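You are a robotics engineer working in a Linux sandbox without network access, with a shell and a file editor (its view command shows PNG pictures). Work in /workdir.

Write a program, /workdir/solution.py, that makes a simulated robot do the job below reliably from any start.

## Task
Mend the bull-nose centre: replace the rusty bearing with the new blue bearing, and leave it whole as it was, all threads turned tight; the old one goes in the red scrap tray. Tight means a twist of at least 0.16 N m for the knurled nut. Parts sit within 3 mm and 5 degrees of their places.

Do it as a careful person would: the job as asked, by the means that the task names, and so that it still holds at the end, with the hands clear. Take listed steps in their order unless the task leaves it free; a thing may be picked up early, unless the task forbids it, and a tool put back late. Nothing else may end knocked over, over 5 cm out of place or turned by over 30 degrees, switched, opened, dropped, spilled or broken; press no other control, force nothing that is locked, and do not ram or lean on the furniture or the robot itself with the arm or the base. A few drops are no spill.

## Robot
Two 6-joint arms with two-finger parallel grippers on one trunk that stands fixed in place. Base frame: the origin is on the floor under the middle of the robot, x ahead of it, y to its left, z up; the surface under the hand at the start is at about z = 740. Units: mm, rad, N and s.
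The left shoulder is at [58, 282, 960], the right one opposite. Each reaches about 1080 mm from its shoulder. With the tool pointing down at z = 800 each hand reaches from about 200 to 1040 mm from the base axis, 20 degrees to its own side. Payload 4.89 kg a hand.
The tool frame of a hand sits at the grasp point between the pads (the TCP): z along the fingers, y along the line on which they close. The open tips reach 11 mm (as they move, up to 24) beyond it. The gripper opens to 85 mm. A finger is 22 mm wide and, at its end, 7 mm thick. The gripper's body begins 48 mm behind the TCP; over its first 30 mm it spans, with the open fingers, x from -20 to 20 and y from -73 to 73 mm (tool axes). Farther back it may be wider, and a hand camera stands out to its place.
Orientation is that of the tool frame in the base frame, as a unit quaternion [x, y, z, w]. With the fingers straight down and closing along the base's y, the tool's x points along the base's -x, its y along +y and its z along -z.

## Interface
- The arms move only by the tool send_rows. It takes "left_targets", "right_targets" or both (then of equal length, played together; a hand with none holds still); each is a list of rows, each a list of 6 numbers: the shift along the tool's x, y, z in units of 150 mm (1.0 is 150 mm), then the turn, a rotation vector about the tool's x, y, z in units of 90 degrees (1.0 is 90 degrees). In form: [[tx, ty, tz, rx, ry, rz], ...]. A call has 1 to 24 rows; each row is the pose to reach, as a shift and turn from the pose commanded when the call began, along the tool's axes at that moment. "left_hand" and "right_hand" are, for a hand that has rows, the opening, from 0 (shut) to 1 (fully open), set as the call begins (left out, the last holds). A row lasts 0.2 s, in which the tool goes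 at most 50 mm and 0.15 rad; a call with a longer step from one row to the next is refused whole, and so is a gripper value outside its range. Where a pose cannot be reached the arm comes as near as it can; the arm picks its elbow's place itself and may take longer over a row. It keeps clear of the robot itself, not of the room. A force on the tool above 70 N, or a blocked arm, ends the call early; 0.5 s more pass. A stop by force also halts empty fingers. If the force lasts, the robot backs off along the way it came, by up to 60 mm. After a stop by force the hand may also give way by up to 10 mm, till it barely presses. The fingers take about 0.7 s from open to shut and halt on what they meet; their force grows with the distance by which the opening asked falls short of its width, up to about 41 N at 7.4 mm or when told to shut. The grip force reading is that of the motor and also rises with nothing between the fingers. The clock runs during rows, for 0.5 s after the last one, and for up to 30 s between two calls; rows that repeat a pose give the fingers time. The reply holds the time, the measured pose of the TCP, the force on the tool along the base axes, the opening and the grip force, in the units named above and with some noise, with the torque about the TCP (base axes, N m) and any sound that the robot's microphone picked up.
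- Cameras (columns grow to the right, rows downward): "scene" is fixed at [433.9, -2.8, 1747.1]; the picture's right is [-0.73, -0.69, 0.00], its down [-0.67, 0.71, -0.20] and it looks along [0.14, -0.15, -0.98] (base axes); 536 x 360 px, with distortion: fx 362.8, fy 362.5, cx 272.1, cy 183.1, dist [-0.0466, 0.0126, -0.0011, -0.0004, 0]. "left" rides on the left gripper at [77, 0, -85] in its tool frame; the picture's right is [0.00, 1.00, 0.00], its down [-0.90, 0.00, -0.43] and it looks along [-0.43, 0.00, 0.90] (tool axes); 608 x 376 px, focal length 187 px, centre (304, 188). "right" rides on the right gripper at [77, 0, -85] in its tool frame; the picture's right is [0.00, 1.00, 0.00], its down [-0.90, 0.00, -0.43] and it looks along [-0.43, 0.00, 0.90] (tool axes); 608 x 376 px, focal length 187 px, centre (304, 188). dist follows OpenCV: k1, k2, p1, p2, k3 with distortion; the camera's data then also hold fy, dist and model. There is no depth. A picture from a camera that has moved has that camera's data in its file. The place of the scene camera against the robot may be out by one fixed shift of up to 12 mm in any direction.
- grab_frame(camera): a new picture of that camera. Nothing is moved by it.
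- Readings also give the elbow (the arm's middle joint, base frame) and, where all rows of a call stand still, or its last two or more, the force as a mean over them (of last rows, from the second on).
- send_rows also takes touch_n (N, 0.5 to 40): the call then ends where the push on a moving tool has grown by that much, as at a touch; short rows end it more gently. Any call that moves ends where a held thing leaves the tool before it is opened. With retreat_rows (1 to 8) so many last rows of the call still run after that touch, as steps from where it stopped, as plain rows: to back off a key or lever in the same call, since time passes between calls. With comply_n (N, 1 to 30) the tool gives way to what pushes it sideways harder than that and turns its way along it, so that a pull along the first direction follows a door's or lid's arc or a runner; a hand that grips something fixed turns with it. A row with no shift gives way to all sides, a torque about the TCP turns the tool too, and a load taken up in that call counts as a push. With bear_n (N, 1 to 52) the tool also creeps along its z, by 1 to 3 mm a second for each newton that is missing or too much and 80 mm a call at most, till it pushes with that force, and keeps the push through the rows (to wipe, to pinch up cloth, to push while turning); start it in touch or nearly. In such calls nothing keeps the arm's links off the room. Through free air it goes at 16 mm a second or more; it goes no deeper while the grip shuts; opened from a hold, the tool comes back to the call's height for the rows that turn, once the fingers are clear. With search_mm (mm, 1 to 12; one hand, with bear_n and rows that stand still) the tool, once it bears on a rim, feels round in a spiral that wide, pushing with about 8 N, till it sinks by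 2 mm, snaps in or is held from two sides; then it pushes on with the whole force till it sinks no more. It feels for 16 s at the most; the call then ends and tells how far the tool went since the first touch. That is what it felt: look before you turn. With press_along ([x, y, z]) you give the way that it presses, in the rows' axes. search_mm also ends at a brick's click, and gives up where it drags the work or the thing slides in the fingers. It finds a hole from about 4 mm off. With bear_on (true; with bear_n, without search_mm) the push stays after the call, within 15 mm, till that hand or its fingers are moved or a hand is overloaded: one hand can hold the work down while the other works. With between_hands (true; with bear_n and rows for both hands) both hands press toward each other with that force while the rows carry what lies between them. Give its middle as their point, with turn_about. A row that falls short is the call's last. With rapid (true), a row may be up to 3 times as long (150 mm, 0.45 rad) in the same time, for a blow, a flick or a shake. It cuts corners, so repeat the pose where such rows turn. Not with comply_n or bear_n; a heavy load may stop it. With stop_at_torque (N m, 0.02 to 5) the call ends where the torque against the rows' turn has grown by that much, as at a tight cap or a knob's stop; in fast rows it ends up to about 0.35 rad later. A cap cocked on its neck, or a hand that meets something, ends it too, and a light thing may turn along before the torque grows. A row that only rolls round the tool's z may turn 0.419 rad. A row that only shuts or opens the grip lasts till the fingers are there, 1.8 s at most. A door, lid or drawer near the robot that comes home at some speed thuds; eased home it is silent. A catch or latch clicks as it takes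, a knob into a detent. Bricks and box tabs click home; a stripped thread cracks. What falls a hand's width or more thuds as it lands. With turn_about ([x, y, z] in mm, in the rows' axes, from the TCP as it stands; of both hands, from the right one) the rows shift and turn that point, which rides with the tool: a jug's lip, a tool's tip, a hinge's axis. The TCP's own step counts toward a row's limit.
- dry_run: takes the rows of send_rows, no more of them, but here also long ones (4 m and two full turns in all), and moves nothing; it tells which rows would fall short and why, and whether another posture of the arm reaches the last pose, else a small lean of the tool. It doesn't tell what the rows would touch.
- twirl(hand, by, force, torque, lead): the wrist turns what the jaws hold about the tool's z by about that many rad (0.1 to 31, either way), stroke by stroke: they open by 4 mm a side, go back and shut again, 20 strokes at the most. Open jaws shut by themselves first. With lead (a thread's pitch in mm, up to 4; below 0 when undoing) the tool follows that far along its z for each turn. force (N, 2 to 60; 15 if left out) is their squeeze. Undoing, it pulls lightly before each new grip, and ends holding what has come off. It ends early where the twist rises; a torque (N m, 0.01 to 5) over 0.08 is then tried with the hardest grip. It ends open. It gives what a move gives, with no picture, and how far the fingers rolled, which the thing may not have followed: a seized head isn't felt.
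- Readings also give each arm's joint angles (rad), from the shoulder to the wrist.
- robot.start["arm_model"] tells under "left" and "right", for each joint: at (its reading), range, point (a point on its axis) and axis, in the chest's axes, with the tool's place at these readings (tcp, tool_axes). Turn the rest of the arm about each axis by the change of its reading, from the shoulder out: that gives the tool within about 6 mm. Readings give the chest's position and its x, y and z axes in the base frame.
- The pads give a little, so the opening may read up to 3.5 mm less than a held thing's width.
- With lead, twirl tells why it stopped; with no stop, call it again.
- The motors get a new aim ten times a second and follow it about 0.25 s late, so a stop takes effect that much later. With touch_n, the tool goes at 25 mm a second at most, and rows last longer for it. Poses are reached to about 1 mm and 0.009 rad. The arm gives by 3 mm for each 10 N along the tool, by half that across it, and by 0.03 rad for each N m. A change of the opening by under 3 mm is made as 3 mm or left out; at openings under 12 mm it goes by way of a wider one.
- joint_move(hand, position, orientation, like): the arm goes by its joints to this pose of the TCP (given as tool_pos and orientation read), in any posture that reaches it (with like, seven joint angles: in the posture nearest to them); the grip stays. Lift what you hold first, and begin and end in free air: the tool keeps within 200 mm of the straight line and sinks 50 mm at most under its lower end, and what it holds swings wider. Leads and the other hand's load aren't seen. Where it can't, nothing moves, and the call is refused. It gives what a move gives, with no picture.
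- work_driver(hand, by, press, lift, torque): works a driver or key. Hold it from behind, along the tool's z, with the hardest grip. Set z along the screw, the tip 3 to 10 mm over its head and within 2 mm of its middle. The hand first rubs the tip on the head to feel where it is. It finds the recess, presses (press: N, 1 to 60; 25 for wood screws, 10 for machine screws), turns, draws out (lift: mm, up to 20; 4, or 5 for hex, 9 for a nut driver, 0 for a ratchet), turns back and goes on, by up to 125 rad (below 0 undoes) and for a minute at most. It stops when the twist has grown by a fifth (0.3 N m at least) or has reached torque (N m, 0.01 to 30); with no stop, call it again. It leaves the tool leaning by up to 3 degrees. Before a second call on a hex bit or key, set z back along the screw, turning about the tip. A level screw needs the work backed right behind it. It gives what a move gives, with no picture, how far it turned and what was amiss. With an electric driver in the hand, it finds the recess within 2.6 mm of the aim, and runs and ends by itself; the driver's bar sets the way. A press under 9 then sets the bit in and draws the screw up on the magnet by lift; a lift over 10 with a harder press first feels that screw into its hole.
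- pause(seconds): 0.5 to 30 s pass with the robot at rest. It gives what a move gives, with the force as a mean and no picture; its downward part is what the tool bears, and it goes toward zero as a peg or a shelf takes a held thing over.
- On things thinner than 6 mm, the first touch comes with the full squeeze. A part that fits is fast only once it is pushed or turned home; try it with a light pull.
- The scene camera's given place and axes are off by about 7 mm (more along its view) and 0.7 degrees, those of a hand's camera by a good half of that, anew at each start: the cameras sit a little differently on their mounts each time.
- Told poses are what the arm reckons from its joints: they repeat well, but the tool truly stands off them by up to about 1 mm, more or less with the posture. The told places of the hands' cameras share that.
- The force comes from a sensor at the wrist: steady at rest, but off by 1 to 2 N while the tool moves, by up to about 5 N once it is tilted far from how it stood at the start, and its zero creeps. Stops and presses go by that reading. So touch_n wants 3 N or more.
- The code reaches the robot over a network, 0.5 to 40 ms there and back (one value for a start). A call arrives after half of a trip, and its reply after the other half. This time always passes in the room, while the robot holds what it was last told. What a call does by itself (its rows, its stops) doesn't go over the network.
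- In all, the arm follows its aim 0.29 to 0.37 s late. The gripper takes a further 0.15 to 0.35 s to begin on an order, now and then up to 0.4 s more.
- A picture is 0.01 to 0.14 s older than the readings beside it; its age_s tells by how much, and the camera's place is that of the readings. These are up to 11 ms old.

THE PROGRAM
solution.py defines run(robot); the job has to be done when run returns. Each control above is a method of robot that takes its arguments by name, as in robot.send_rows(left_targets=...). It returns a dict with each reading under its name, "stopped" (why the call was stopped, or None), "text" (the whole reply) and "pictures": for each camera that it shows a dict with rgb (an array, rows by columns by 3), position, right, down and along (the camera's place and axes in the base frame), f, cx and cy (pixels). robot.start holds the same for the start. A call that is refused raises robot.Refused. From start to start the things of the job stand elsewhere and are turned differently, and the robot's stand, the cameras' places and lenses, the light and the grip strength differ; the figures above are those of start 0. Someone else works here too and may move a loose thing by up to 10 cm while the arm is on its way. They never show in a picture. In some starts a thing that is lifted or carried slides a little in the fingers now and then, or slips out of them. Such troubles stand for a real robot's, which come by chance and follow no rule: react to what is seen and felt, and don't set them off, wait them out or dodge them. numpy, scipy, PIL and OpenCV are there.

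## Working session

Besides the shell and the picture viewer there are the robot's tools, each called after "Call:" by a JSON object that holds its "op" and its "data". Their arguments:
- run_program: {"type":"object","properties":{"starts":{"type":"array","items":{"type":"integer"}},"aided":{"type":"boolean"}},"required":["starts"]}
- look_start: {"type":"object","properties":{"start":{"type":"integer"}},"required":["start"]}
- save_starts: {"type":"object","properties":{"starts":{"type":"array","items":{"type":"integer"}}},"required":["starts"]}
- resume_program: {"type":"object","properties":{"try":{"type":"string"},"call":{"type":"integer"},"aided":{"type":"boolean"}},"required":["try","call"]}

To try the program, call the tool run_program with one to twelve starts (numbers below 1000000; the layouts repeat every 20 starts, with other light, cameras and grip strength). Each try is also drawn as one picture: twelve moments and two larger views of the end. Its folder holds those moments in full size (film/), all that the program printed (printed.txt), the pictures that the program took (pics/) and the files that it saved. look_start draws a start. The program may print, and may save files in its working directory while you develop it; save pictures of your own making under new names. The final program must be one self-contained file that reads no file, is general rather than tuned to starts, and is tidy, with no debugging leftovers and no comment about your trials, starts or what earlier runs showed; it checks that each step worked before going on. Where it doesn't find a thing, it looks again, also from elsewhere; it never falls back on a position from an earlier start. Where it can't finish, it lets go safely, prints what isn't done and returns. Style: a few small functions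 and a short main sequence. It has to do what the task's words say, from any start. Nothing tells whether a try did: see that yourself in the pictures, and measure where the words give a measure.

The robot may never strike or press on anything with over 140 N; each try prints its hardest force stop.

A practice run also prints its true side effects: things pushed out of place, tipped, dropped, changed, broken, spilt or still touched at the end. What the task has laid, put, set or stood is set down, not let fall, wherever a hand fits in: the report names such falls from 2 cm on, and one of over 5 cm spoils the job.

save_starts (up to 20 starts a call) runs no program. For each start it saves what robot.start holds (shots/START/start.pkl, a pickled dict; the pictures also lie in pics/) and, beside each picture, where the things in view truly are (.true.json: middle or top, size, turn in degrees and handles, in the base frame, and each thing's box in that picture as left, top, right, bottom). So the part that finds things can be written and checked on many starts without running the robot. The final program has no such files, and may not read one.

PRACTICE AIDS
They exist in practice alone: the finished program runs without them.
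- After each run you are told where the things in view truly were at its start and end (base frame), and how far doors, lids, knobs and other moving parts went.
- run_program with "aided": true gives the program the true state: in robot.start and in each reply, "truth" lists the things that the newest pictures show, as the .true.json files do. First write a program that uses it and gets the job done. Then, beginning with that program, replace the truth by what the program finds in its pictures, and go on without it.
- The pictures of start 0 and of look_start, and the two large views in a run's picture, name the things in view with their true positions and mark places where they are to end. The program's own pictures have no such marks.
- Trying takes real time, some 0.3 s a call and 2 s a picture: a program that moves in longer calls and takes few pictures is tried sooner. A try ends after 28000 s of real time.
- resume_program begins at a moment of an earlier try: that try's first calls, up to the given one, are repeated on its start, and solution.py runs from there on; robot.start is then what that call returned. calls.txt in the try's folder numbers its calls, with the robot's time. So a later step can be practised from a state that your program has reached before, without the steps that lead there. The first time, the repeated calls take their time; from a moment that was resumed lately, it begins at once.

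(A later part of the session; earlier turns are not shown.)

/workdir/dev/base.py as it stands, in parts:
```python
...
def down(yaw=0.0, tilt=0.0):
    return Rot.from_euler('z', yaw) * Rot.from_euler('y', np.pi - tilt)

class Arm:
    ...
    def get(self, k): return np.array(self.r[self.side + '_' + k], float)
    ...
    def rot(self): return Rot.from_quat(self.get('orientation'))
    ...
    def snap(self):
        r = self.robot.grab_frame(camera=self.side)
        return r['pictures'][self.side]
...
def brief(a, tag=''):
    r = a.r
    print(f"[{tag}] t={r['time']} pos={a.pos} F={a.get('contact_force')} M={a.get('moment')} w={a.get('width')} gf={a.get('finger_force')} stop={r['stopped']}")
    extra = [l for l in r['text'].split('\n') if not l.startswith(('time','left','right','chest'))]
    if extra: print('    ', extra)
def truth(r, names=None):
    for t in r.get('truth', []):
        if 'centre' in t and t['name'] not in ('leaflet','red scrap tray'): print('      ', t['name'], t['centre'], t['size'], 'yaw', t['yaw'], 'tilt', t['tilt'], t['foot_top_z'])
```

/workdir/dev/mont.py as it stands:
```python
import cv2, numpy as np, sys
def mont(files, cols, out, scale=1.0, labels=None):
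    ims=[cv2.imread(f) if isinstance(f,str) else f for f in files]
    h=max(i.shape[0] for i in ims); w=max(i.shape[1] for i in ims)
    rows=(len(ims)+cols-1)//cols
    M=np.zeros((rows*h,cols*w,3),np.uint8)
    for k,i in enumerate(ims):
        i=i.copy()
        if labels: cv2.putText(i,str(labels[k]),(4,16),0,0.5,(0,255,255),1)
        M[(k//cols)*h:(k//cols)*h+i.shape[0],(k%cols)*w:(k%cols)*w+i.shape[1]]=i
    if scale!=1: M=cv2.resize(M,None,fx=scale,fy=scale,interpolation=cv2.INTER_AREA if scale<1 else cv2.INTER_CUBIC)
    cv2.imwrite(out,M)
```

View /workdir/dev/m1.png

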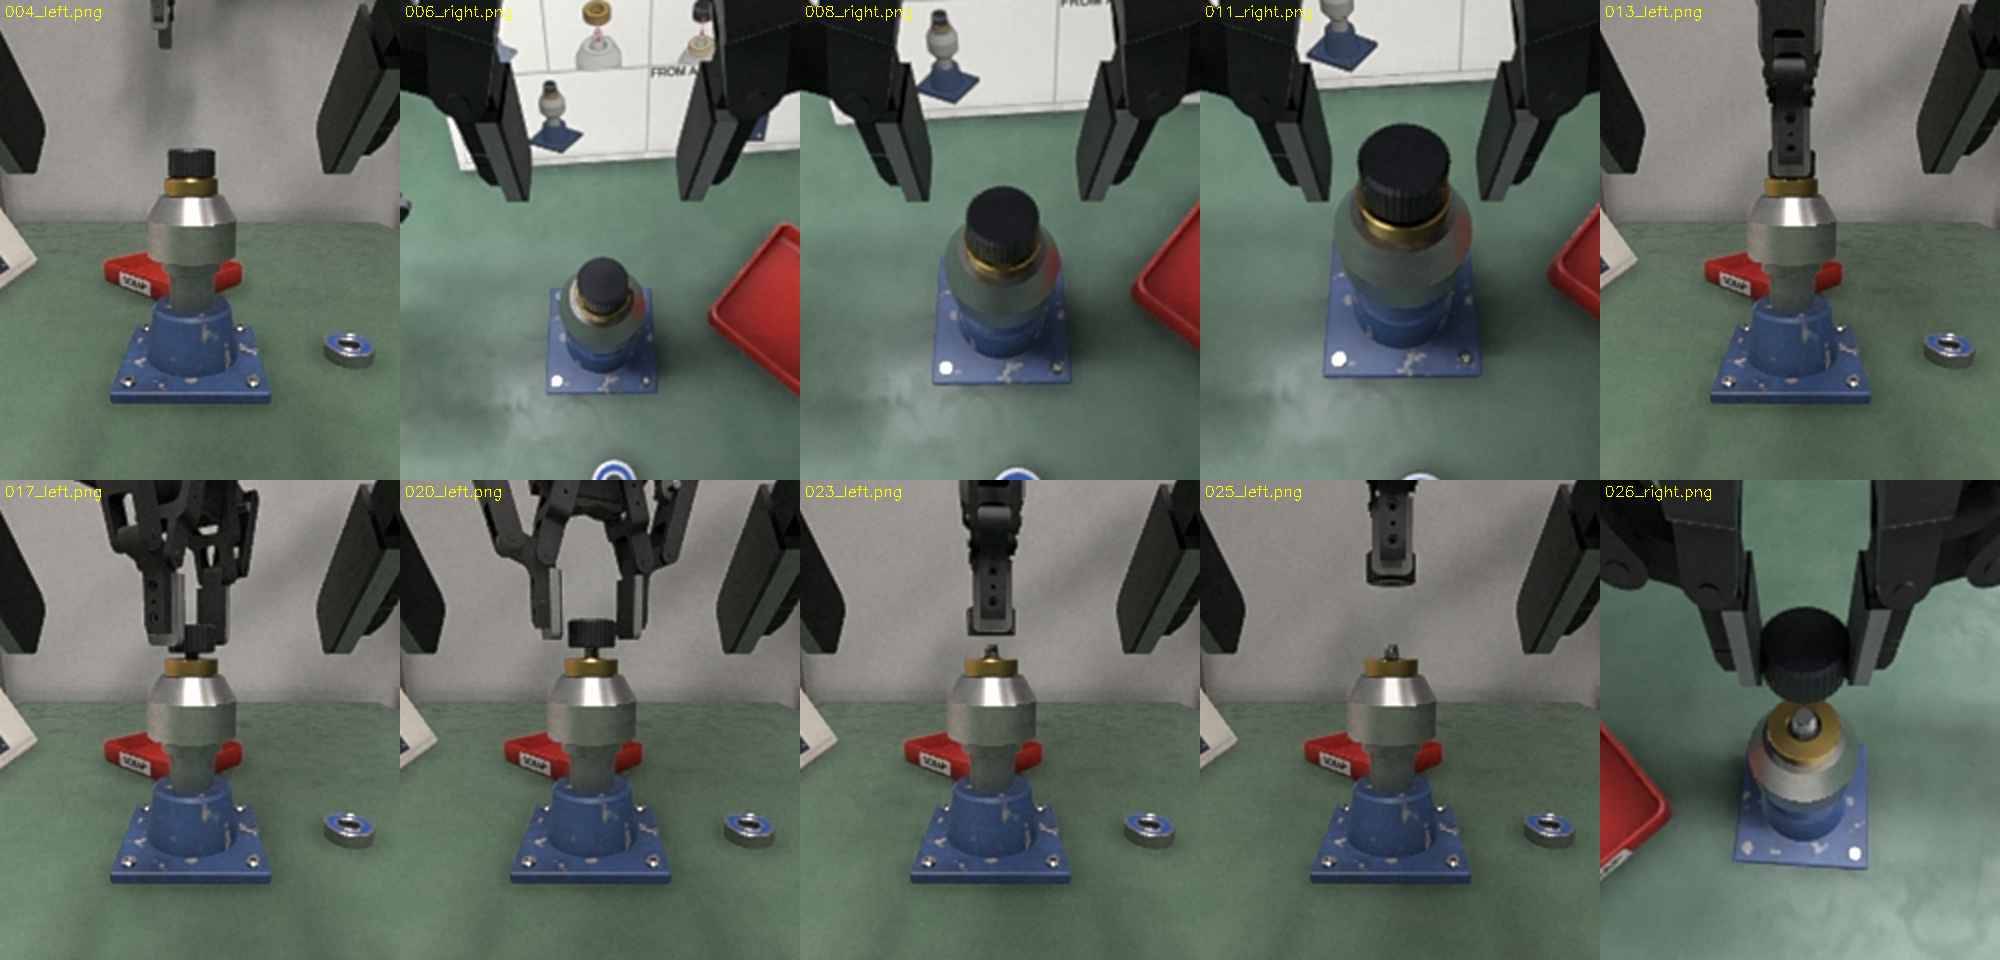

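```bash
cd /workdir; cat >> dev/base.py <<'E'
def yaw_of(a):
    j = a.get('joint angles'); rough = j[0] - j[6]
    x = a.rot.apply([1, 0, 0]); y = np.arctan2(-x[1], -x[0])
    return y + 2*np.pi*np.round((rough - y) / (2*np.pi))
def go(a, pos, yaw=None, step=40.0, hand=None, hold=1, **kw):
    pos = np.array(pos, float)
    if yaw is None: yaw = yaw_of(a)
    while True:
        R, p0, y0 = a.rot, a.pos, yaw_of(a)
        n = int(max(1, np.ceil(np.linalg.norm(pos - p0) / step), np.ceil(abs(yaw - y0) / 0.13)))
        m = min(n, 24 - hold)
        rows = []
        for k in range(1, m + 1):
            rows.append(np.r_[R.inv().apply((pos - p0) * k / n) / 150, (R.inv() * down(y0 + (yaw - y0) * k / n)).as_rotvec() / (np.pi / 2)])
        rows += [rows[-1]] * hold
        a.rows(rows, hand, **kw)
        if m == n or a.r['stopped']: return a.r
def grip(a, w, n=4):
    return a.rows([[0]*6]*n, w)
def reach(w):
    return 11 + 57.15 * (np.sqrt(1 - (w / 114.3 - 0.103) ** 2) - 0.767)
E
cat dev/base.py > solution.py; cat >> solution.py <<'E'
def run(robot):
    a = Arm(robot, 'right')
    X, Y = 640, 50
    def obs():
        r = robot.grab_frame(camera='left'); truth(r)
    def put(x, y, z, w):
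        go(a, [X, Y, 960]); go(a, [x, y, 960], 0); go(a, [x, y, z + 8]); brief(a, 'above')
        go(a, [x, y, z - 4], step=2, touch_n=4); brief(a, 'touch')
        grip(a, w + 14); brief(a, 'open'); go(a, [x, y, 860]); truth({'truth': robot.grab_frame(camera='right')['truth']}); go(a, [x, y, 960])
    go(a, [X, Y, 960], 1.6)
    put(540, -50, 740 + 2 + 23.6, 30)
    go(a, [X, Y, 960], 0, hand=50); a.snap()
    go(a, [X, Y, 860.5 + reach(34)], step=20); brief(a, 'at collar'); a.snap()
    grip(a, 0); brief(a, 'grip'); obs()
    go(a, a.pos + [0, 0, 30], step=4); brief(a, 'lift'); obs(); a.snap()
    put(460, -50, 740 + 5.5 + reach(34), 34)
    go(a, [X, Y, 960], 0, hand=78); a.snap()
    go(a, [X, Y, 825 + reach(58)], step=20); brief(a, 'at cone'); a.snap()
    grip(a, 0); brief(a, 'grip'); obs()
    for k in range(4):
        go(a, a.pos + [0, 0, 17], step=4); brief(a, 'lift'); obs()
    a.snap()
    put(460, 50, 740 + 5 + reach(58), 58)
    go(a, [X, Y, 960], 0, hand=50); a.snap()
    go(a, [X, Y, 900], 0, hand=50); a.snap(); obs()
E
```

```text
(no output)
```

Call:
{"op": "resume_program", "data": {"try": "runs/003_start0", "call": 19, "aided": true}}

```text
start 0: the program ran to its end; ended at 266 s after 54 calls; force stops 0; side effects: none; picture: runs/004_start0/film.png
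truly, at the start (base frame, mm): blue bearing middle [525.0, 41.0, 745.0], turned -58.0 degrees; centre cone middle [640.0, 50.0, 839.0], turned -90.0 degrees; brass clamp collar middle [640.0, 50.0, 862.0], turned -90.0 degrees; knurled nut middle [640.0, 50.0, 878.0], turned -90.0 degrees; centre scrap top [667.0, -128.0, 744.0], turned 137.0 degrees; red scrap tray middle [667.0, -128.0, 752.0], turned 137.0 degrees
truly, at the end (base frame, mm): thrust bearing middle [640.0, 50.0, 824.0], turned -90.0 degrees; spacer sleeve middle [640.0, 50.0, 837.0], turned -90.0 degrees; blue bearing middle [525.0, 41.0, 745.0], turned -58.0 degrees; centre cone middle [460.0, 50.0, 759.0], turned -89.0 degrees; brass clamp collar middle [459.0, -50.0, 747.0], turned -90.0 degrees; knurled nut middle [539.0, -50.0, 748.0], turned -88.0 degrees; rusty bearing middle [640.0, 50.0, 849.0], turned -90.0 degrees; centre scrap top [667.0, -128.0, 744.0], turned 137.0 degrees; red scrap tray middle [667.0, -128.0, 752.0], turned 137.0 degrees; leaflet middle [942.0, 4.0, 873.0], turned -86.0 degrees
acer sleeve [640.0, 50.0, 837.0] [22.0, 22.0, 14.0] yaw -90.0 tilt 0 [830.0, 844.0]
       blue bearing [525.0, 41.0, 745.0] [35.0, 35.0, 11.0] yaw -58.0 tilt 0 [740.0, 751.0]
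       centre cone [640.0, 50.0, 907.0] [58.0, 58.0, 39.0] yaw -90.0 tilt 0 [888.0, 927.0]
       brass clamp collar [459.0, -50.0, 747.0] [34.0, 34.0, 14.0] yaw -90.0 tilt 0 [740.0, 754.0]
       knurled nut [539.0, -50.0, 748.0] [30.0, 30.0, 17.0] yaw -88.0 tilt 0 [740.0, 757.0]
       rusty bearing [640.0, 50.0, 849.0] [35.0, 35.0, 11.0] yaw -90.0 tilt 0 [844.0, 855.0]
[above] t=256.4 pos=[460.3  49.4 772.8] F=[ 0.   0.3 -4.5] M=[-0.03 -0.02 -0.02] w=58.1 gf=40.7 stop=None
[touch] t=258.4 pos=[460.4  50.3 764.1] F=[ 0.4 -0.1 -3.4] M=[ 0.11 -0.01 -0.01] w=58.1 gf=40.0 stop=stopped in row 7 (right hand): the force on the tool changed by as much as was asked; the commanded pose now lies on the row's line, as far along as the tool got
     ["stopped in row 7 (right hand): the force on the tool changed by as much as was asked; the commanded pose now lies on the row's line, as far along as the tool got"]
[open] t=260.3 pos=[460.4  50.2 764.1] F=[ 0.2 -0.1  0. ] M=[0.02 0.   0.  ] w=72.4 gf=0.1 stop=None
       thrust bearing [640.0, 50.0, 824.0] [35.0, 35.0, 11.0] yaw -90.0 tilt 0 [819.0, 830.0]
       spacer sleeve [640.0, 50.0, 837.0] [22.0, 22.0, 14.0] yaw -90.0 tilt 0 [830.0, 844.0]
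       blue bearing [525.0, 41.0, 745.0] [35.0, 35.0, 11.0] yaw -58.0 tilt 0 [740.0, 751.0]
       centre cone [460.0, 50.0, 759.0] [58.0, 58.0, 39.0] yaw -89.0 tilt 0 [740.0, 779.0]
       brass clamp collar [459.0, -50.0, 747.0] [34.0, 34.0, 14.0] yaw -90.0 tilt 0 [740.0, 754.0]
       knurled nut [539.0, -50.0, 748.0] [30.0, 30.0, 17.0] yaw -88.0 tilt 0 [740.0, 757.0]
       rusty bearing [640.0, 50.0, 849.0] [35.0, 35.0, 11.0] yaw -90.0 tilt 0 [844.0, 855.0]
       thrust bearing [640.0, 50.0, 824.0] [35.0, 35.0, 11.0] yaw -90.0 tilt 0 [819.0, 830.0]
       spacer sleeve [640.0, 50.0, 837.0] [22.0, 22.0, 14.0] yaw -90.0 tilt 0 [830.0, 844.0]
       blue bearing [525.0, 41.0, 745.0] [35.0, 35.0, 11.0] yaw -58.0 tilt 0 [740.0, 751.0]
       centre cone [460.0, 50.0, 759.0] [58.0, 58.0, 39.0] yaw -89.0 tilt 0 [740.0, 779.0]
       brass clamp collar [459.0, -50.0, 747.0] [34.0, 34.0, 14.0] yaw -90.0 tilt 0 [740.0, 754.0]
       knurled nut [539.0, -50.0, 748.0] [30.0, 30.0, 17.0] yaw -88.0 tilt 0 [740.0, 757.0]
       rusty bearing [640.0, 50.0, 849.0] [35.0, 35.0, 11.0] yaw -90.0 tilt 0 [844.0, 855.0]
```

```bash
cd /workdir; grep -E '^\[' runs/004_start0/printed.txt | cut -c1-170; cat runs/004_start0/calls.txt | tail -n +19| tr '\n' ';'; cd dev; cat > crops.py <<'E'
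from mont import *
import glob, sys
run=sys.argv[1]; cols=int(sys.argv[2]) if len(sys.argv)>2 else 6
fs=[f for f in sorted(glob.glob(f'../runs/{run}*/pics/*.png')) if '000_' not in f and 'scene' not in f]
if len(sys.argv)>3: fs=fs[int(sys.argv[3]):int(sys.argv[4])]
ims=[cv2.resize(cv2.imread(f)[::-1,::-1][80:260,234:374].copy(),None,fx=2.3,fy=2.3,interpolation=cv2.INTER_CUBIC) for f in fs]
mont(ims,cols,'m1.png',labels=[f.split('/')[-1] for f in fs])
E
python3 crops.py 004
```

```text
[above] t=211.3 pos=[539.6 -49.8 773.5] F=[ 0.5 -0.2 -0.2] M=[ 0.03  0.05 -0.02] w=29.6 gf=40.7 stop=None
[touch] t=212.9 pos=[539.9 -49.8 767.2] F=[0.5 0.  0.6] M=[ 0.03  0.05 -0.02] w=29.6 gf=40.6 stop=stopped in row 6 (right hand): the force on the tool changed by as much 
[open] t=214.8 pos=[539.8 -49.8 767.2] F=[0.8 0.3 0.1] M=[-0.02  0.09 -0.02] w=43.9 gf=0.0 stop=None
[at collar] t=221.2 pos=[640.8  49.3 884.2] F=[ 0.8 -0.6 -0.1] M=[ 0.09  0.09 -0.02] w=50.0 gf=0.1 stop=None
[grip] t=223.1 pos=[640.7  49.8 884.5] F=[0.6 1.7 0.4] M=[ 0.17  0.04 -0.01] w=34.0 gf=40.7 stop=None
[lift] t=225.6 pos=[640.8  49.6 914.1] F=[ 0.5 -0.2 -1.2] M=[ 0.02  0.06 -0.03] w=34.0 gf=40.7 stop=None
[above] t=230.8 pos=[459.3 -50.6 777. ] F=[ 0.  -0.4  0.1] M=[ 0.06 -0.03  0.  ] w=34.0 gf=40.7 stop=None
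[touch] t=232.7 pos=[460.3 -50.  769.6] F=[-0.2  0.4  0.8] M=[-0.03 -0.07 -0.01] w=34.0 gf=41.3 stop=stopped in row 7 (right hand): the force on the tool changed by as mu
[open] t=234.6 pos=[460.3 -50.  769.6] F=[0.  0.  0.5] M=[ 0.   -0.01 -0.01] w=47.9 gf=0.2 stop=None
[at cone] t=241.7 pos=[640.3  49.8 843.8] F=[ 0.3 -0.3  0.5] M=[0.05 0.03 0.01] w=77.9 gf=0.0 stop=None
[grip] t=243.8 pos=[640.3  49.8 844. ] F=[ 0.5 -0.8  0.3] M=[0.11 0.05 0.01] w=58.1 gf=41.1 stop=None
[lift] t=245.7 pos=[640.1  49.6 861.4] F=[ 0.2 -0.7 -5.1] M=[ 0.1   0.01 -0.04] w=58.1 gf=40.5 stop=None
[lift] t=247.6 pos=[640.4  49.6 878.5] F=[ 0.2  0.1 -5. ] M=[ 0.    0.02 -0.02] w=58.1 gf=40.5 stop=None
[lift] t=249.5 pos=[640.5  49.9 895. ] F=[-0.3 -0.4 -5.4] M=[ 0.05 -0.06 -0.03] w=58.1 gf=40.5 stop=None
[lift] t=251.4 pos=[640.5  49.6 912.3] F=[ 0.1 -0.5 -5.2] M=[ 0.08  0.01 -0.05] w=58.1 gf=41.0 stop=None
[above] t=256.4 pos=[460.3  49.4 772.8] F=[ 0.   0.3 -4.5] M=[-0.03 -0.02 -0.02] w=58.1 gf=40.7 stop=None
[touch] t=258.4 pos=[460.4  50.3 764.1] F=[ 0.4 -0.1 -3.4] M=[ 0.11 -0.01 -0.01] w=58.1 gf=40.0 stop=stopped in row 7 (right hand): the force on the tool changed by as mu
[open] t=260.3 pos=[460.4  50.2 764.1] F=[ 0.2 -0.1  0. ] M=[0.02 0.   0.  ] w=72.4 gf=0.1 stop=None
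19 201.4 s send_rows;20 204.9 s send_rows;21 205.9 s send_rows;22 209.4 s send_rows;23 211.3 s send_rows;24 212.9 s send_rows;25 214.8 s send_rows;26 216.3 s send_rows;27 216.3 s grab_frame;28 217.8 s send_rows;29 219.5 s send_rows;30 219.5 s grab_frame;31 221.2 s send_rows;32 221.2 s grab_frame;33 223.1 s send_rows;34 223.1 s grab_frame;35 225.6 s send_rows;36 225.6 s grab_frame;37 225.6 s grab_frame;38 226.9 s send_rows;39 229.0 s send_rows;40 230.8 s send_rows;41 232.7 s send_rows;42 234.6 s send_rows;43 236.0 s send_rows;44 236.0 s grab_frame;45 237.5 s send_rows;46 239.6 s send_rows;47 239.6 s grab_frame;48 241.7 s send_rows;49 241.7 s grab_frame;50 243.8 s send_rows;51 243.8 s grab_frame;52 245.7 s send_rows;53 245.7 s grab_frame;54 247.6 s send_rows;55 247.6 s grab_frame;56 249.5 s send_rows;57 249.5 s grab_frame;58 251.4 s send_rows;59 251.4 s grab_frame;60 251.4 s grab_frame;61 252.7 s send_rows;62 254.6 s send_rows;63 256.4 s send_rows;64 258.4 s send_rows;65 260.3 s send_rows;66 261.8 s send_rows;67 261.8 s grab_frame;68 263.2 s send_rows;69 265.1 s send_rows;70 265.1 s grab_frame;71 266.4 s send_rows;72 266.4 s grab_frame;73 266.4 s grab_frame;
```

View /workdir/dev/m1.png

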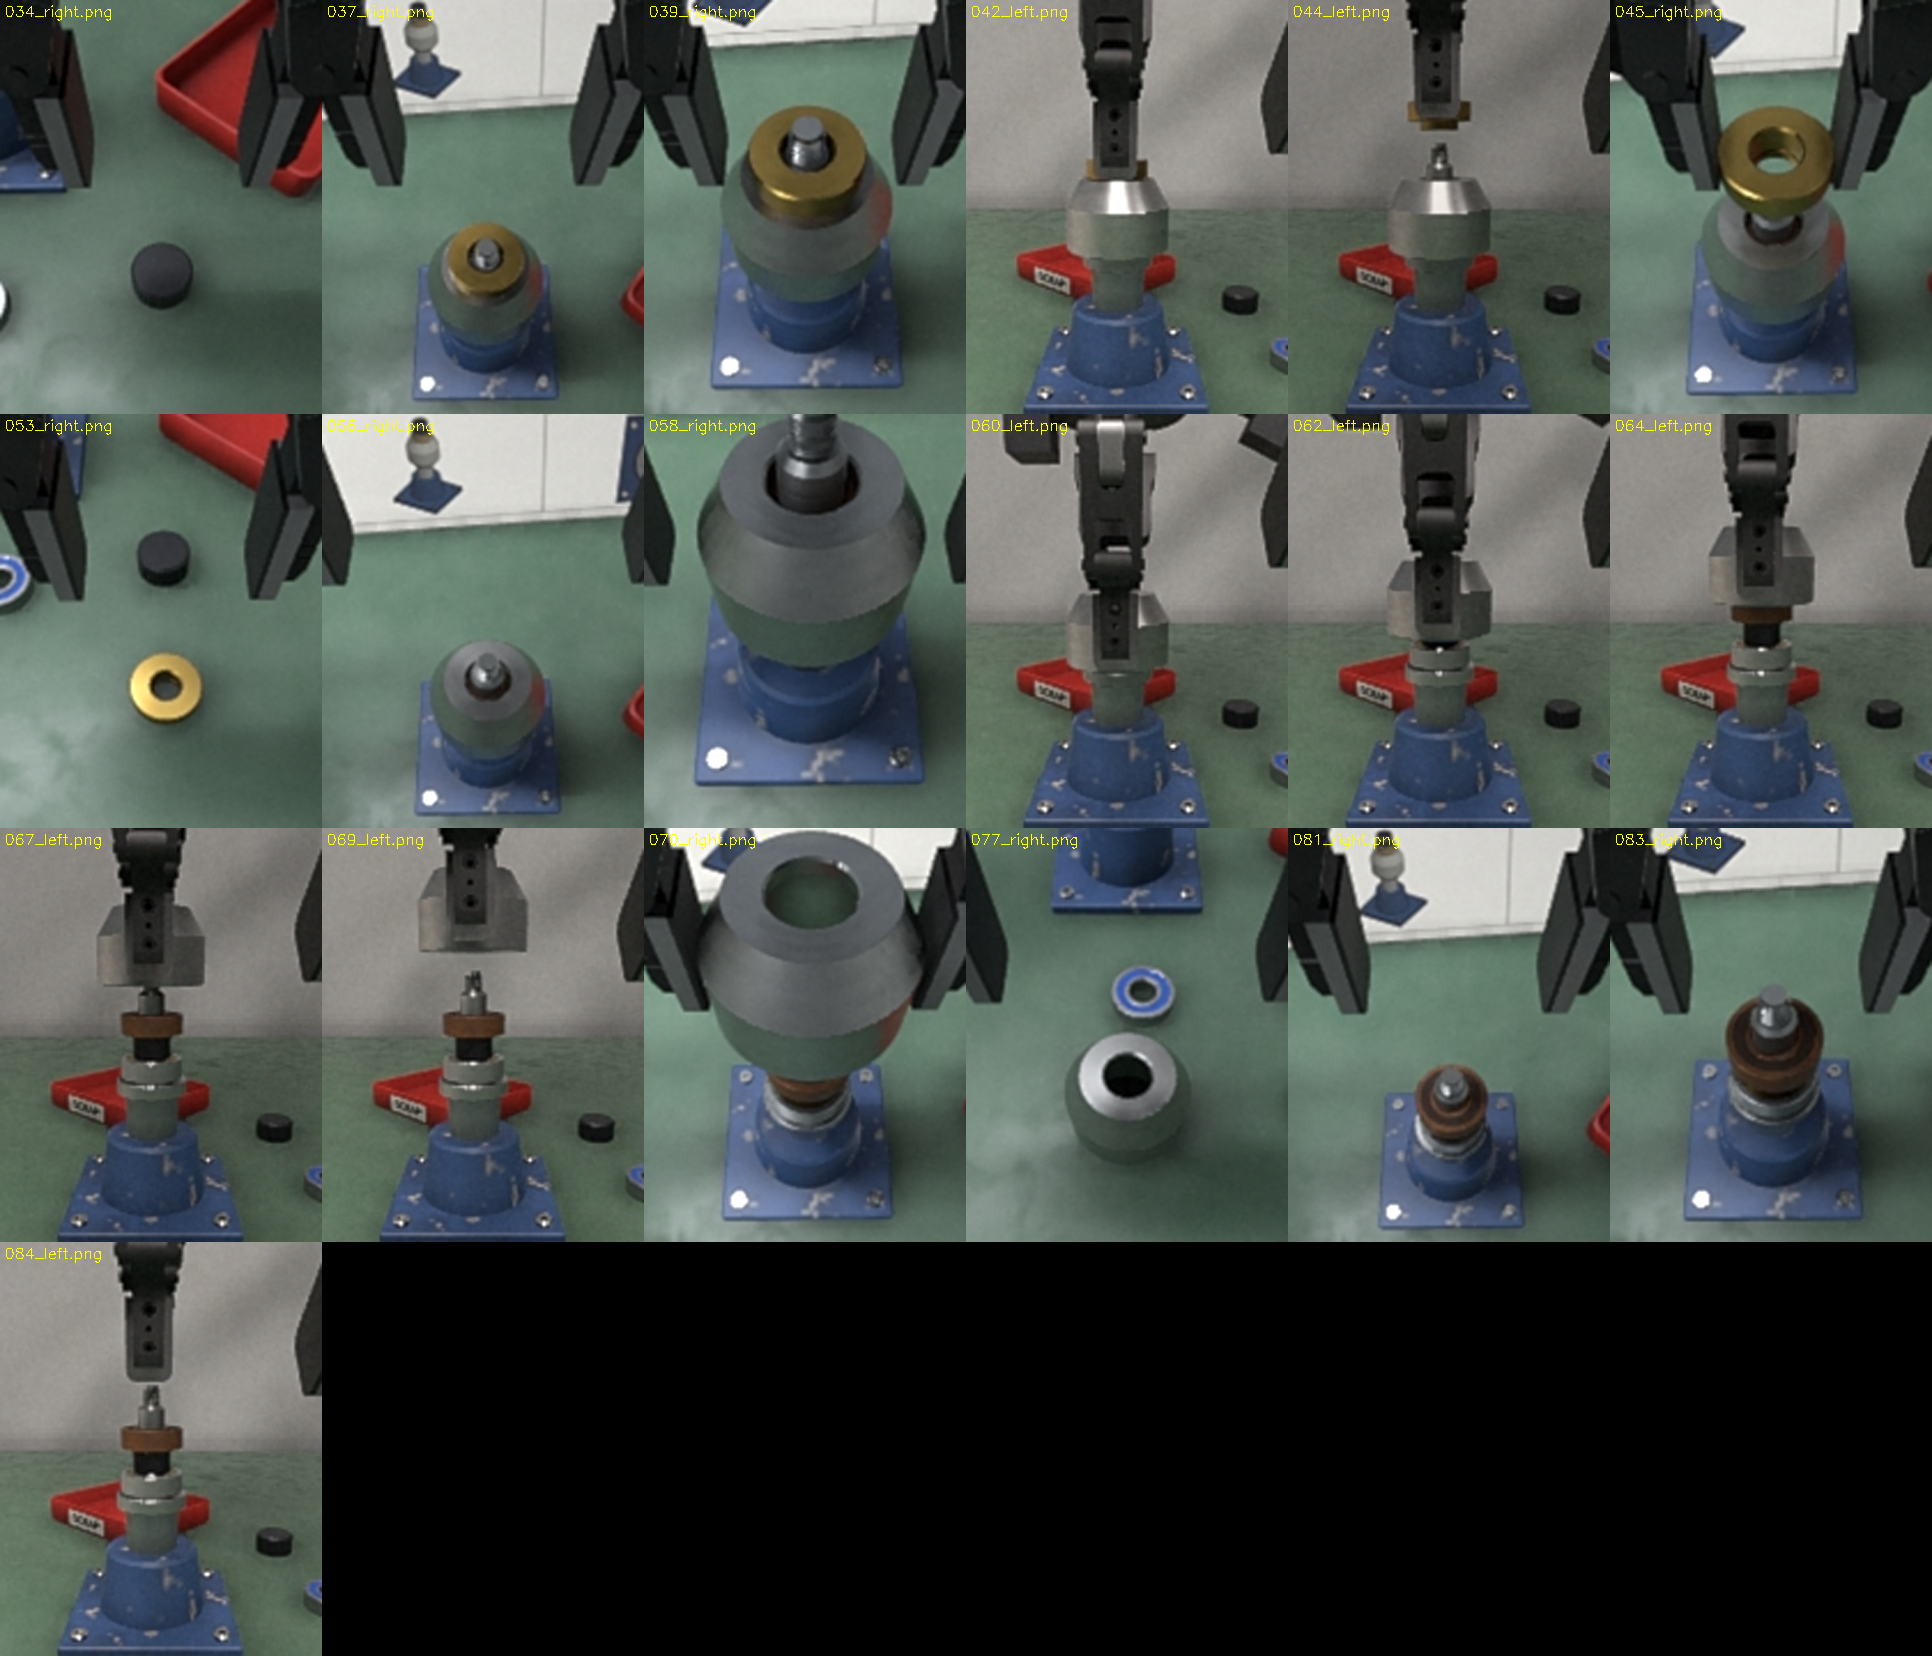

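```bash
cd /workdir; cat > dev/base.py <<'E'
import numpy as np, cv2
from scipy.spatial.transform import Rotation as Rot

def down(yaw=0.0, tilt=0.0):
    return Rot.from_euler('z', yaw) * Rot.from_euler('y', np.pi - tilt)
def reach(w):
    return 11 + 57.15 * (np.sqrt(1 - (w / 114.3 - 0.103) ** 2) - 0.767)

class Arm:
    def __init__(self, robot, side):
        self.robot, self.side, self.r = robot, side, robot.start
        self.sync()
    def get(self, k): return np.array(self.r[self.side + '_' + k], float)
    @property
    def pos(self): return self.get('tool_pos')
    @property
    def rot(self): return Rot.from_quat(self.get('orientation'))
    @property
    def yaw(self):
        j = self.get('joint angles'); rough = j[0] - j[6]
        x = self.R.apply([1, 0, 0]); y = np.arctan2(-x[1], -x[0])
        return y + 2*np.pi*np.round((rough - y) / (2*np.pi))
    def sync(self):
        self.P, self.R = self.pos, self.rot
    def rows(self, poses, hand=None, **kw):
        rows = [np.r_[self.R.inv().apply(p - self.P) / 150, (self.R.inv() * r).as_rotvec() / (np.pi / 2)].tolist() for p, r in poses]
        kw[self.side + '_targets'] = rows
        if hand is not None: kw[self.side + '_hand'] = float(np.clip(hand / 85.0, 0, 1))
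        self.r = self.robot.send_rows(**kw)
        self.P, self.R = poses[-1]
        if self.r['stopped'] or 'bear_n' in kw or 'comply_n' in kw: self.sync()
        return self.r
    def go(self, pos, yaw=None, step=40.0, hand=None, hold=1, **kw):
        pos = np.array(pos, float)
        if yaw is None: yaw = self.yaw
        while True:
            p0, y0 = self.P, self.yaw
            n = int(max(1, np.ceil(np.linalg.norm(pos - p0) / step), np.ceil(abs(yaw - y0) / 0.13)))
            m = min(n, 24 - hold)
            poses = [(p0 + (pos - p0) * k / n, down(y0 + (yaw - y0) * k / n)) for k in range(1, m + 1)]
            self.rows(poses + poses[-1:] * hold, hand, **kw)
            if m == n or self.r['stopped']: return self.r
    def still(self, n=3, hand=None, **kw):
        return self.rows([(self.P, self.R)] * n, hand, **kw)
    def snap(self):
        r = self.robot.grab_frame(camera=self.side)
        return r['pictures'][self.side]
CAM = np.array([77., 0, -85])
def brief(a, tag=''):
    r = a.r
    tilt = np.degrees((a.rot * a.R.inv()).as_rotvec())
    print(f"[{tag}] t={r['time']} pos={a.pos} err={np.round(a.pos-a.P,1)} rerr={np.round(tilt,2)} F={a.get('contact_force')} M={a.get('moment')} w={a.get('width')} gf={a.get('finger_force')}")
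    extra = [l for l in r['text'].split('\n') if not l.startswith(('time','left','right','chest'))]
    if extra: print('    ', extra)
def truth(r, names=None):
    for t in r.get('truth', []):
        if 'centre' in t and t['name'] not in ('leaflet','red scrap tray') and (names is None or any(n in t['name'] for n in names)): print('      ', t['name'], t['centre'], 'yaw', t['yaw'], 'tilt', t['tilt'], t['foot_top_z'])
E
cat dev/base.py > solution.py; cat >> solution.py <<'E'
def run(robot):
    a = Arm(robot, 'right')
    X, Y = 640, 50
    a.r = robot.pause(seconds=1); a.sync()
    def obs(*n):
        r = robot.grab_frame(camera='left'); truth(r, n)
    a.go([X, Y, 845 + reach(35)], 0, step=15); brief(a, 'at rusty'); a.still(); brief(a, 'still')
    a.still(4, 0); brief(a, 'grip')
    a.go([X, Y, 920], step=4); brief(a, 'lift'); obs('rusty'); a.snap()
    a.go([667, -128, 920]); a.go([667, -128, 780]); brief(a, 'above tray'); a.still(); brief(a, 'still')
    a.go([667, -128, 760], step=2, touch_n=4); brief(a, 'touch'); a.still(4, 48); brief(a, 'open'); a.sync()
    a.go([667, -128, 860]); a.snap()
    a.go([525, 41, 860], hand=55); a.go([525, 41, 741.5 + reach(35)], np.pi/2 * 0, step=20); brief(a, 'at blue'); a.still(); brief(a, 'still'); a.snap()
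    a.still(4, 0); brief(a, 'grip')
    a.go([525, 41, 920]); a.go([X, Y, 920]); brief(a, 'over'); a.still(); brief(a, 'still'); obs('blue'); a.snap()
    for z in (890, 886, 882, 878, 872, 868, 865):
        a.go([X, Y, z], step=2, touch_n=6, hold=3); brief(a, 'ins'); 
        if a.r['stopped']: break
    obs('blue')
E
```

```text
(no output)
```

Call:
{"op": "resume_program", "data": {"try": "runs/004_start0", "call": 71, "aided": true}}

```text
start 0: the program ran to its end; ended at 312 s after 32 calls; force stops 0; side effects: centre bearing is still touched; picture: runs/005_start0/film.png
truly, at the start (base frame, mm): blue bearing middle [525.0, 41.0, 745.0], turned -58.0 degrees; centre cone middle [640.0, 50.0, 839.0], turned -90.0 degrees; brass clamp collar middle [640.0, 50.0, 862.0], turned -90.0 degrees; knurled nut middle [640.0, 50.0, 878.0], turned -90.0 degrees; centre scrap top [667.0, -128.0, 744.0], turned 137.0 degrees; red scrap tray middle [667.0, -128.0, 752.0], turned 137.0 degrees
truly, at the end (base frame, mm): thrust bearing middle [640.0, 50.0, 824.0], turned -90.0 degrees; spacer sleeve middle [640.0, 50.0, 837.0], turned -90.0 degrees; blue bearing middle [640.0, 50.0, 849.0], turned -58.0 degrees; centre cone middle [460.0, 50.0, 759.0], turned -89.0 degrees; brass clamp collar middle [459.0, -50.0, 747.0], turned -90.0 degrees; knurled nut middle [539.0, -50.0, 748.0], turned -88.0 degrees; rusty bearing middle [667.0, -128.0, 749.0], turned -90.0 degrees; centre scrap top [667.0, -128.0, 744.0], turned 137.0 degrees; red scrap tray middle [667.0, -128.0, 752.0], turned 137.0 degrees; leaflet middle [942.0, 4.0, 873.0], turned -86.0 degrees
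err=[-0.3  0.4 -0.2] rerr=[ 0.    0.11 -0.11] F=[ 0.1 -0.2 -0.5] M=[ 0.03  0.   -0.02] w=34.7 gf=40.9
[touch] t=283.2 pos=[ 666.7 -127.7  768.2] err=[0. 0. 0.] rerr=[0. 0. 0.] F=[ 0.6 -0.3  0.7] M=[0.08 0.02 0.  ] w=34.7 gf=40.7
     ["stopped in row 8 (right hand): the force on the tool changed by as much as was asked; the commanded pose now lies on the row's line, as far along as the tool got"]
[open] t=285.1 pos=[ 666.7 -127.7  768.2] err=[0. 0. 0.] rerr=[0. 0. 0.] F=[0.2 0.1 0.6] M=[ 0.02  0.01 -0.01] w=47.9 gf=0.0
[at blue] t=290.6 pos=[524.3  41.2 764.4] err=[-0.7  0.2 -0.2] rerr=[ 0.    0.11 -0.11] F=[ 0.  -0.1  0.2] M=[ 0.02  0.   -0.01] w=54.7 gf=0.1
[still] t=291.9 pos=[524.4  41.2 764.6] err=[-0.6  0.2 -0. ] rerr=[ 0.    0.11 -0.11] F=[-0.1  0.   0.2] M=[ 0.03 -0.03 -0.02] w=54.7 gf=0.0
[grip] t=293.8 pos=[524.3  41.2 764.5] err=[-0.7  0.2 -0.1] rerr=[ 0.    0.11 -0.11] F=[-0.1  0.  -0.1] M=[ 0.   -0.02 -0.02] w=34.7 gf=40.2
[over] t=296.9 pos=[639.5  50.1 919.8] err=[-0.5  0.1 -0.2] rerr=[0.   0.11 0.  ] F=[ 0.1  0.2 -0.6] M=[-0.03  0.02 -0.01] w=34.7 gf=40.4
[still] t=298.2 pos=[639.4  50.1 919.8] err=[-0.6  0.1 -0.2] rerr=[0.   0.11 0.  ] F=[ 0.1 -0.2 -0.5] M=[ 0.02  0.   -0.01] w=34.7 gf=40.5
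       blue bearing [640.0, 50.0, 901.0] yaw -58.0 tilt 0 [895.0, 906.0]
[ins] t=302.5 pos=[639.5  50.4 890. ] err=[-0.5  0.4  0. ] rerr=[ 0.    0.11 -0.11] F=[ 1.1 -0.1 -0.2] M=[0.04 0.12 0.  ] w=34.7 gf=40.6
[ins] t=304.2 pos=[639.4  50.3 885.9] err=[-0.6  0.3 -0.1] rerr=[ 0.    0.11 -0.11] F=[-0.3 -0.6 -0.5] M=[ 0.05  0.01 -0.01] w=34.7 gf=40.3
[ins] t=305.9 pos=[639.1  50.3 881.9] err=[-0.9  0.3 -0.1] rerr=[ 0.    0.11 -0.11] F=[-0.2 -0.4  0. ] M=[ 0.04 -0.02  0.01] w=34.7 gf=40.6
[ins] t=307.6 pos=[639.2  50.2 878. ] err=[-0.8  0.2  0. ] rerr=[ 0.    0.11 -0.11] F=[0.2 0.2 0.3] M=[-0.05  0.01 -0.02] w=34.7 gf=40.0
[ins] t=309.4 pos=[639.2  50.1 872. ] err=[-0.8  0.1  0. ] rerr=[ 0.    0.11 -0.11] F=[0.  0.1 0.4] M=[ 0.   -0.01  0.01] w=34.7 gf=40.6
[ins] t=311.1 pos=[639.   50.3 868.8] err=[-1.   0.3  0.8] rerr=[ 0.    0.11 -0.11] F=[-0.1 -0.7  1.5] M=[ 0.09 -0.07  0.01] w=34.7 gf=41.0
[ins] t=312.5 pos=[639.   50.3 868.8] err=[0. 0. 0.] rerr=[0. 0. 0.] F=[-0.2 -0.6  0.8] M=[ 0.09 -0.13  0.  ] w=34.7 gf=40.8
     ["stopped in row 4 (right hand): the force on the tool changed by as much as was asked; the commanded pose now lies on the row's line, as far along as the tool got"]
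       blue bearing [640.0, 50.0, 849.0] yaw -58.0 tilt 0 [844.0, 855.0]
```

```bash
cd /workdir; cat runs/005_start0/printed.txt | cut -c1-200; cat runs/005_start0/calls.txt | tail -n +71| tr '\n' ';'
```

```text
[at rusty] t=269.4 pos=[639.6  50.  868.2] err=[-0.4  0.   0.1] rerr=[ 0.    0.23 -0.11] F=[ 0.1 -0.1 -0.2] M=[ 0.03  0.   -0.01] w=50.3 gf=0.1
[still] t=270.7 pos=[639.6  50.  868.4] err=[-0.4  0.   0.3] rerr=[ 0.    0.11 -0.11] F=[-0.2 -0.5  0.1] M=[ 0.09 -0.06 -0.01] w=50.3 gf=0.1
[grip] t=272.8 pos=[639.6  50.  868.4] err=[-0.4  0.   0.3] rerr=[ 0.    0.11 -0.11] F=[0.  0.1 0.1] M=[ 0.01 -0.03 -0.01] w=34.7 gf=40.7
[lift] t=276.3 pos=[640.   51.  920.1] err=[0.  1.  0.1] rerr=[ 0.    0.11 -0.11] F=[ 0.9 -0.2 -0.9] M=[ 0.04  0.1  -0.03] w=34.7 gf=41.2
       rusty bearing [640.0, 51.0, 902.0] yaw -90.0 tilt 1 [896.0, 907.0]
[above tray] t=279.9 pos=[ 666.7 -127.6  779.6] err=[-0.3  0.4 -0.4] rerr=[ 0.    0.11 -0.11] F=[ 0.1  0.  -0.5] M=[ 0.01 -0.02 -0.01] w=34.7 gf=40.7
[still] t=281.1 pos=[ 666.7 -127.6  779.8] err=[-0.3  0.4 -0.2] rerr=[ 0.    0.11 -0.11] F=[ 0.1 -0.2 -0.5] M=[ 0.03  0.   -0.02] w=34.7 gf=40.9
[touch] t=283.2 pos=[ 666.7 -127.7  768.2] err=[0. 0. 0.] rerr=[0. 0. 0.] F=[ 0.6 -0.3  0.7] M=[0.08 0.02 0.  ] w=34.7 gf=40.7
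     ["stopped in row 8 (right hand): the force on the tool changed by as much as was asked; the commanded pose now lies on the row's line, as far along as the tool got"]
[open] t=285.1 pos=[ 666.7 -127.7  768.2] err=[0. 0. 0.] rerr=[0. 0. 0.] F=[0.2 0.1 0.6] M=[ 0.02  0.01 -0.01] w=47.9 gf=0.0
[at blue] t=290.6 pos=[524.3  41.2 764.4] err=[-0.7  0.2 -0.2] rerr=[ 0.    0.11 -0.11] F=[ 0.  -0.1  0.2] M=[ 0.02  0.   -0.01] w=54.7 gf=0.1
[still] t=291.9 pos=[524.4  41.2 764.6] err=[-0.6  0.2 -0. ] rerr=[ 0.    0.11 -0.11] F=[-0.1  0.   0.2] M=[ 0.03 -0.03 -0.02] w=54.7 gf=0.0
[grip] t=293.8 pos=[524.3  41.2 764.5] err=[-0.7  0.2 -0.1] rerr=[ 0.    0.11 -0.11] F=[-0.1  0.  -0.1] M=[ 0.   -0.02 -0.02] w=34.7 gf=40.2
[over] t=296.9 pos=[639.5  50.1 919.8] err=[-0.5  0.1 -0.2] rerr=[0.   0.11 0.  ] F=[ 0.1  0.2 -0.6] M=[-0.03  0.02 -0.01] w=34.7 gf=40.4
[still] t=298.2 pos=[639.4  50.1 919.8] err=[-0.6  0.1 -0.2] rerr=[0.   0.11 0.  ] F=[ 0.1 -0.2 -0.5] M=[ 0.02  0.   -0.01] w=34.7 gf=40.5
       blue bearing [640.0, 50.0, 901.0] yaw -58.0 tilt 0 [895.0, 906.0]
[ins] t=302.5 pos=[639.5  50.4 890. ] err=[-0.5  0.4  0. ] rerr=[ 0.    0.11 -0.11] F=[ 1.1 -0.1 -0.2] M=[0.04 0.12 0.  ] w=34.7 gf=40.6
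[ins] t=304.2 pos=[639.4  50.3 885.9] err=[-0.6  0.3 -0.1] rerr=[ 0.    0.11 -0.11] F=[-0.3 -0.6 -0.5] M=[ 0.05  0.01 -0.01] w=34.7 gf=40.3
[ins] t=305.9 pos=[639.1  50.3 881.9] err=[-0.9  0.3 -0.1] rerr=[ 0.    0.11 -0.11] F=[-0.2 -0.4  0. ] M=[ 0.04 -0.02  0.01] w=34.7 gf=40.6
[ins] t=307.6 pos=[639.2  50.2 878. ] err=[-0.8  0.2  0. ] rerr=[ 0.    0.11 -0.11] F=[0.2 0.2 0.3] M=[-0.05  0.01 -0.02] w=34.7 gf=40.0
[ins] t=309.4 pos=[639.2  50.1 872. ] err=[-0.8  0.1  0. ] rerr=[ 0.    0.11 -0.11] F=[0.  0.1 0.4] M=[ 0.   -0.01  0.01] w=34.7 gf=40.6
[ins] t=311.1 pos=[639.   50.3 868.8] err=[-1.   0.3  0.8] rerr=[ 0.    0.11 -0.11] F=[-0.1 -0.7  1.5] M=[ 0.09 -0.07  0.01] w=34.7 gf=41.0
[ins] t=312.5 pos=[639.   50.3 868.8] err=[0. 0. 0.] rerr=[0. 0. 0.] F=[-0.2 -0.6  0.8] M=[ 0.09 -0.13  0.  ] w=34.7 gf=40.8
     ["stopped in row 4 (right hand): the force on the tool changed by as much as was asked; the commanded pose now lies on the row's line, as far along as the tool got"]
       blue bearing [640.0, 50.0, 849.0] yaw -58.0 tilt 0 [844.0, 855.0]
71 266.4 s send_rows;72 267.9 s pause;73 269.4 s send_rows;74 270.7 s send_rows;75 272.8 s send_rows;76 276.3 s send_rows;77 276.3 s grab_frame;78 276.3 s grab_frame;79 278.2 s send_rows;80 279.9 s send_rows;81 281.1 s send_rows;82 283.2 s send_rows;83 285.1 s send_rows;84 286.6 s send_rows;85 286.6 s grab_frame;86 288.7 s send_rows;87 290.6 s send_rows;88 291.9 s send_rows;89 291.9 s grab_frame;90 293.8 s send_rows;91 295.4 s send_rows;92 296.9 s send_rows;93 298.2 s send_rows;94 298.2 s grab_frame;95 298.2 s grab_frame;96 302.5 s send_rows;97 304.2 s send_rows;98 305.9 s send_rows;99 307.6 s send_rows;100 309.4 s send_rows;101 311.1 s send_rows;102 312.5 s send_rows;103 312.5 s grab_frame;
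```

```bash
cd /workdir; cat dev/base.py > solution.py; cat >> solution.py <<'E'
def run(robot):
    a = Arm(robot, 'right')
    X, Y = 640, 50
    def obs(*n):
        r = robot.grab_frame(camera='left'); truth(r, n)
    a.still(4, 48); brief(a, 'open'); a.sync()
    a.go([X, Y, 930], 0); a.snap()
    a.go([460, 50, 930], hand=80); a.go([460, 50, 745 + reach(58)], step=20); brief(a, 'at cone')
    a.still(4, 0); brief(a, 'grip')
    a.go([460, 50, 930]); a.go([X, Y, 930]); a.still(); brief(a, 'over'); obs('cone')
    for z in (900, 884, 878, 872, 862, 855, 850, 845, 840):
        a.go([X, Y, z], step=3, touch_n=8, hold=3); brief(a, 'ins'); 
        if a.r['stopped']: break
    obs('cone')
    a.still(4, 75); brief(a, 'open'); a.sync(); a.go([X, Y, 930], 0); obs('cone'); a.snap()
    a.go([459.5, -50, 930], hand=55); a.go([459.5, -50, 745.5 + reach(34)], step=20); brief(a, 'at collar')
    a.still(4, 0); brief(a, 'grip')
    a.go([460, -50, 930]); a.go([X, Y, 930]); a.still(); brief(a, 'over'); obs('collar')
    for z in (905, 898, 893, 888, 884, 880):
        a.go([X, Y, z], step=3, touch_n=8, hold=3); brief(a, 'ins'); 
        if a.r['stopped']: break
    obs('collar')
    a.still(4, 50); brief(a, 'open'); a.sync(); a.go([X, Y, 930], 0); obs('collar'); a.snap()
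    a.go([539.5, -50, 930], hand=50); a.go([539.5, -50, 742 + reach(30)], step=20); brief(a, 'at nut')
    a.still(4, 0); brief(a, 'grip')
    a.go([539.5, -50, 930]); a.go([X, Y, 930]); a.still(); brief(a, 'over'); obs('nut')
    a.go([X, Y, 912]); a.go([X, Y, 895], step=1.5, touch_n=5); brief(a, 'touch'); obs('nut')
    a.still(5, bear_n=6); brief(a, 'bear'); obs('nut')
    for k in range(5):
        a.r = robot.twirl(hand='right', by=12.0, force=30, lead=1.5, torque=0.25); a.sync(); brief(a, 'twirl'); obs('nut')
        if a.r['stopped']: break
E
```

```text
(no output)
```

Call:
{"op": "resume_program", "data": {"try": "runs/005_start0", "call": 102, "aided": true}}

```text
start 0: the program ran to its end; ended at 543 s after 60 calls; force stops 0; side effects: none; picture: runs/006_start0/film.png
truly, at the start (base frame, mm): blue bearing middle [525.0, 41.0, 745.0], turned -58.0 degrees; centre cone middle [640.0, 50.0, 839.0], turned -90.0 degrees; brass clamp collar middle [640.0, 50.0, 862.0], turned -90.0 degrees; knurled nut middle [640.0, 50.0, 878.0], turned -90.0 degrees; centre scrap top [667.0, -128.0, 744.0], turned 137.0 degrees; red scrap tray middle [667.0, -128.0, 752.0], turned 137.0 degrees
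truly, at the end (base frame, mm): centre cone middle [640.0, 51.0, 839.0], turned -89.0 degrees; brass clamp collar middle [640.0, 50.0, 862.0], turned -90.0 degrees; knurled nut middle [640.0, 50.0, 878.0], turned -135.0 degrees; rusty bearing middle [667.0, -128.0, 749.0], turned -90.0 degrees; centre scrap top [667.0, -128.0, 744.0], turned 137.0 degrees; red scrap tray middle [667.0, -128.0, 752.0], turned 137.0 degrees; leaflet middle [942.0, 4.0, 873.0], turned -86.0 degrees
rr=[-0.2  0.  -0.3] rerr=[0.   0.11 0.  ] F=[-0.1  0.  -0.1] M=[ 0.01 -0.04 -0.02] w=34.0 gf=41.2
[ins] t=370.8 pos=[639.8  50.  884.1] err=[-0.2  0.   0.1] rerr=[0.   0.11 0.  ] F=[0.7 0.  0.1] M=[ 0.    0.08 -0.01] w=34.0 gf=40.4
[ins] t=372.5 pos=[639.7  50.1 883.2] err=[-0.3  0.1  3.2] rerr=[0.23 0.11 0.  ] F=[-0.9 -1.4  6.1] M=[0.1  0.08 0.  ] w=34.0 gf=40.4
       brass clamp collar [640.0, 50.0, 862.0] yaw -90.0 tilt 0 [855.0, 869.0]
[open] t=374.8 pos=[639.7  50.2 883.2] err=[-0.3  0.2  3.2] rerr=[0.11 0.11 0.  ] F=[ 0.4 -0.1  0.4] M=[ 0.01  0.02 -0.01] w=50.0 gf=0.0
       brass clamp collar [640.0, 50.0, 862.0] yaw -90.0 tilt 0 [855.0, 869.0]
[at nut] t=380.5 pos=[540.  -50.3 762.6] err=[ 0.5 -0.3 -3. ] rerr=[0.11 0.11 0.  ] F=[-0.1 -0.4  0.3] M=[ 0.06 -0.04 -0.01] w=50.0 gf=0.0
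[grip] t=382.6 pos=[539.9 -50.1 763.6] err=[ 0.4 -0.1 -2. ] rerr=[0. 0. 0.] F=[-0.4 -0.1  2.4] M=[ 0.13  0.02 -0.01] w=29.6 gf=40.9
[over] t=387.5 pos=[639.9  50.  926.7] err=[-0.1  0.  -3.3] rerr=[-0.11 -0.11 -0.  ] F=[-0.1 -0.6 -1.2] M=[ 0.09 -0.05 -0.03] w=29.6 gf=40.0
       knurled nut [639.0, 50.0, 911.0] yaw -88.0 tilt 0 [903.0, 920.0]
[touch] t=390.5 pos=[640.3  50.2 901.9] err=[0. 0. 0.] rerr=[0. 0. 0.] F=[0.1 0.  0.2] M=[ 0.04 -0.05  0.  ] w=29.6 gf=40.4
     ["stopped in row 7 (right hand): the force on the tool changed by as much as was asked; the commanded pose now lies on the row's line, as far along as the tool got"]
       knurled nut [640.0, 50.0, 886.0] yaw -87.0 tilt 0 [878.0, 895.0]
[bear] t=392.2 pos=[640.3  50.2 901.9] err=[0. 0. 0.] rerr=[0. 0. 0.] F=[-1.  -0.9  4.4] M=[ 0.06 -0.07  0.  ] w=29.6 gf=41.0
       knurled nut [640.0, 50.0, 886.0] yaw -87.0 tilt 0 [878.0, 895.0]
[twirl] t=446.9 pos=[639.7  50.2 899.1] err=[0. 0. 0.] rerr=[0. 0. 0.] F=[0.7 0.  0.1] M=[ 0.02  0.06 -0.02] w=44.9 gf=0.1
     ['fingers rolled: 12.008', 'strokes: 6']
       knurled nut [640.0, 50.0, 883.0] yaw -54.0 tilt 0 [875.0, 892.0]
[twirl] t=493.3 pos=[640.1  50.3 896.1] err=[0. 0. 0.] rerr=[0. 0. 0.] F=[ 0.4  0.  -0.6] M=[0.01 0.02 0.01] w=44.9 gf=0.0
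     ['fingers rolled: 12.008', 'strokes: 5']
       knurled nut [640.0, 50.0, 880.0] yaw -20.0 tilt 0 [872.0, 889.0]
[twirl] t=543.1 pos=[640.   50.4 894. ] err=[0. 0. 0.] rerr=[0. 0. 0.] F=[ 0.5 -0.1 -0.1] M=[ 0.03  0.04 -0.04] w=43.9 gf=0.0
     ['fingers rolled: 8.151', 'strokes: 5', 'stopped: the twist at the wrist rose to the torque asked for']
       knurled nut [640.0, 50.0, 878.0] yaw -135.0 tilt 0 [870.0, 887.0]
```

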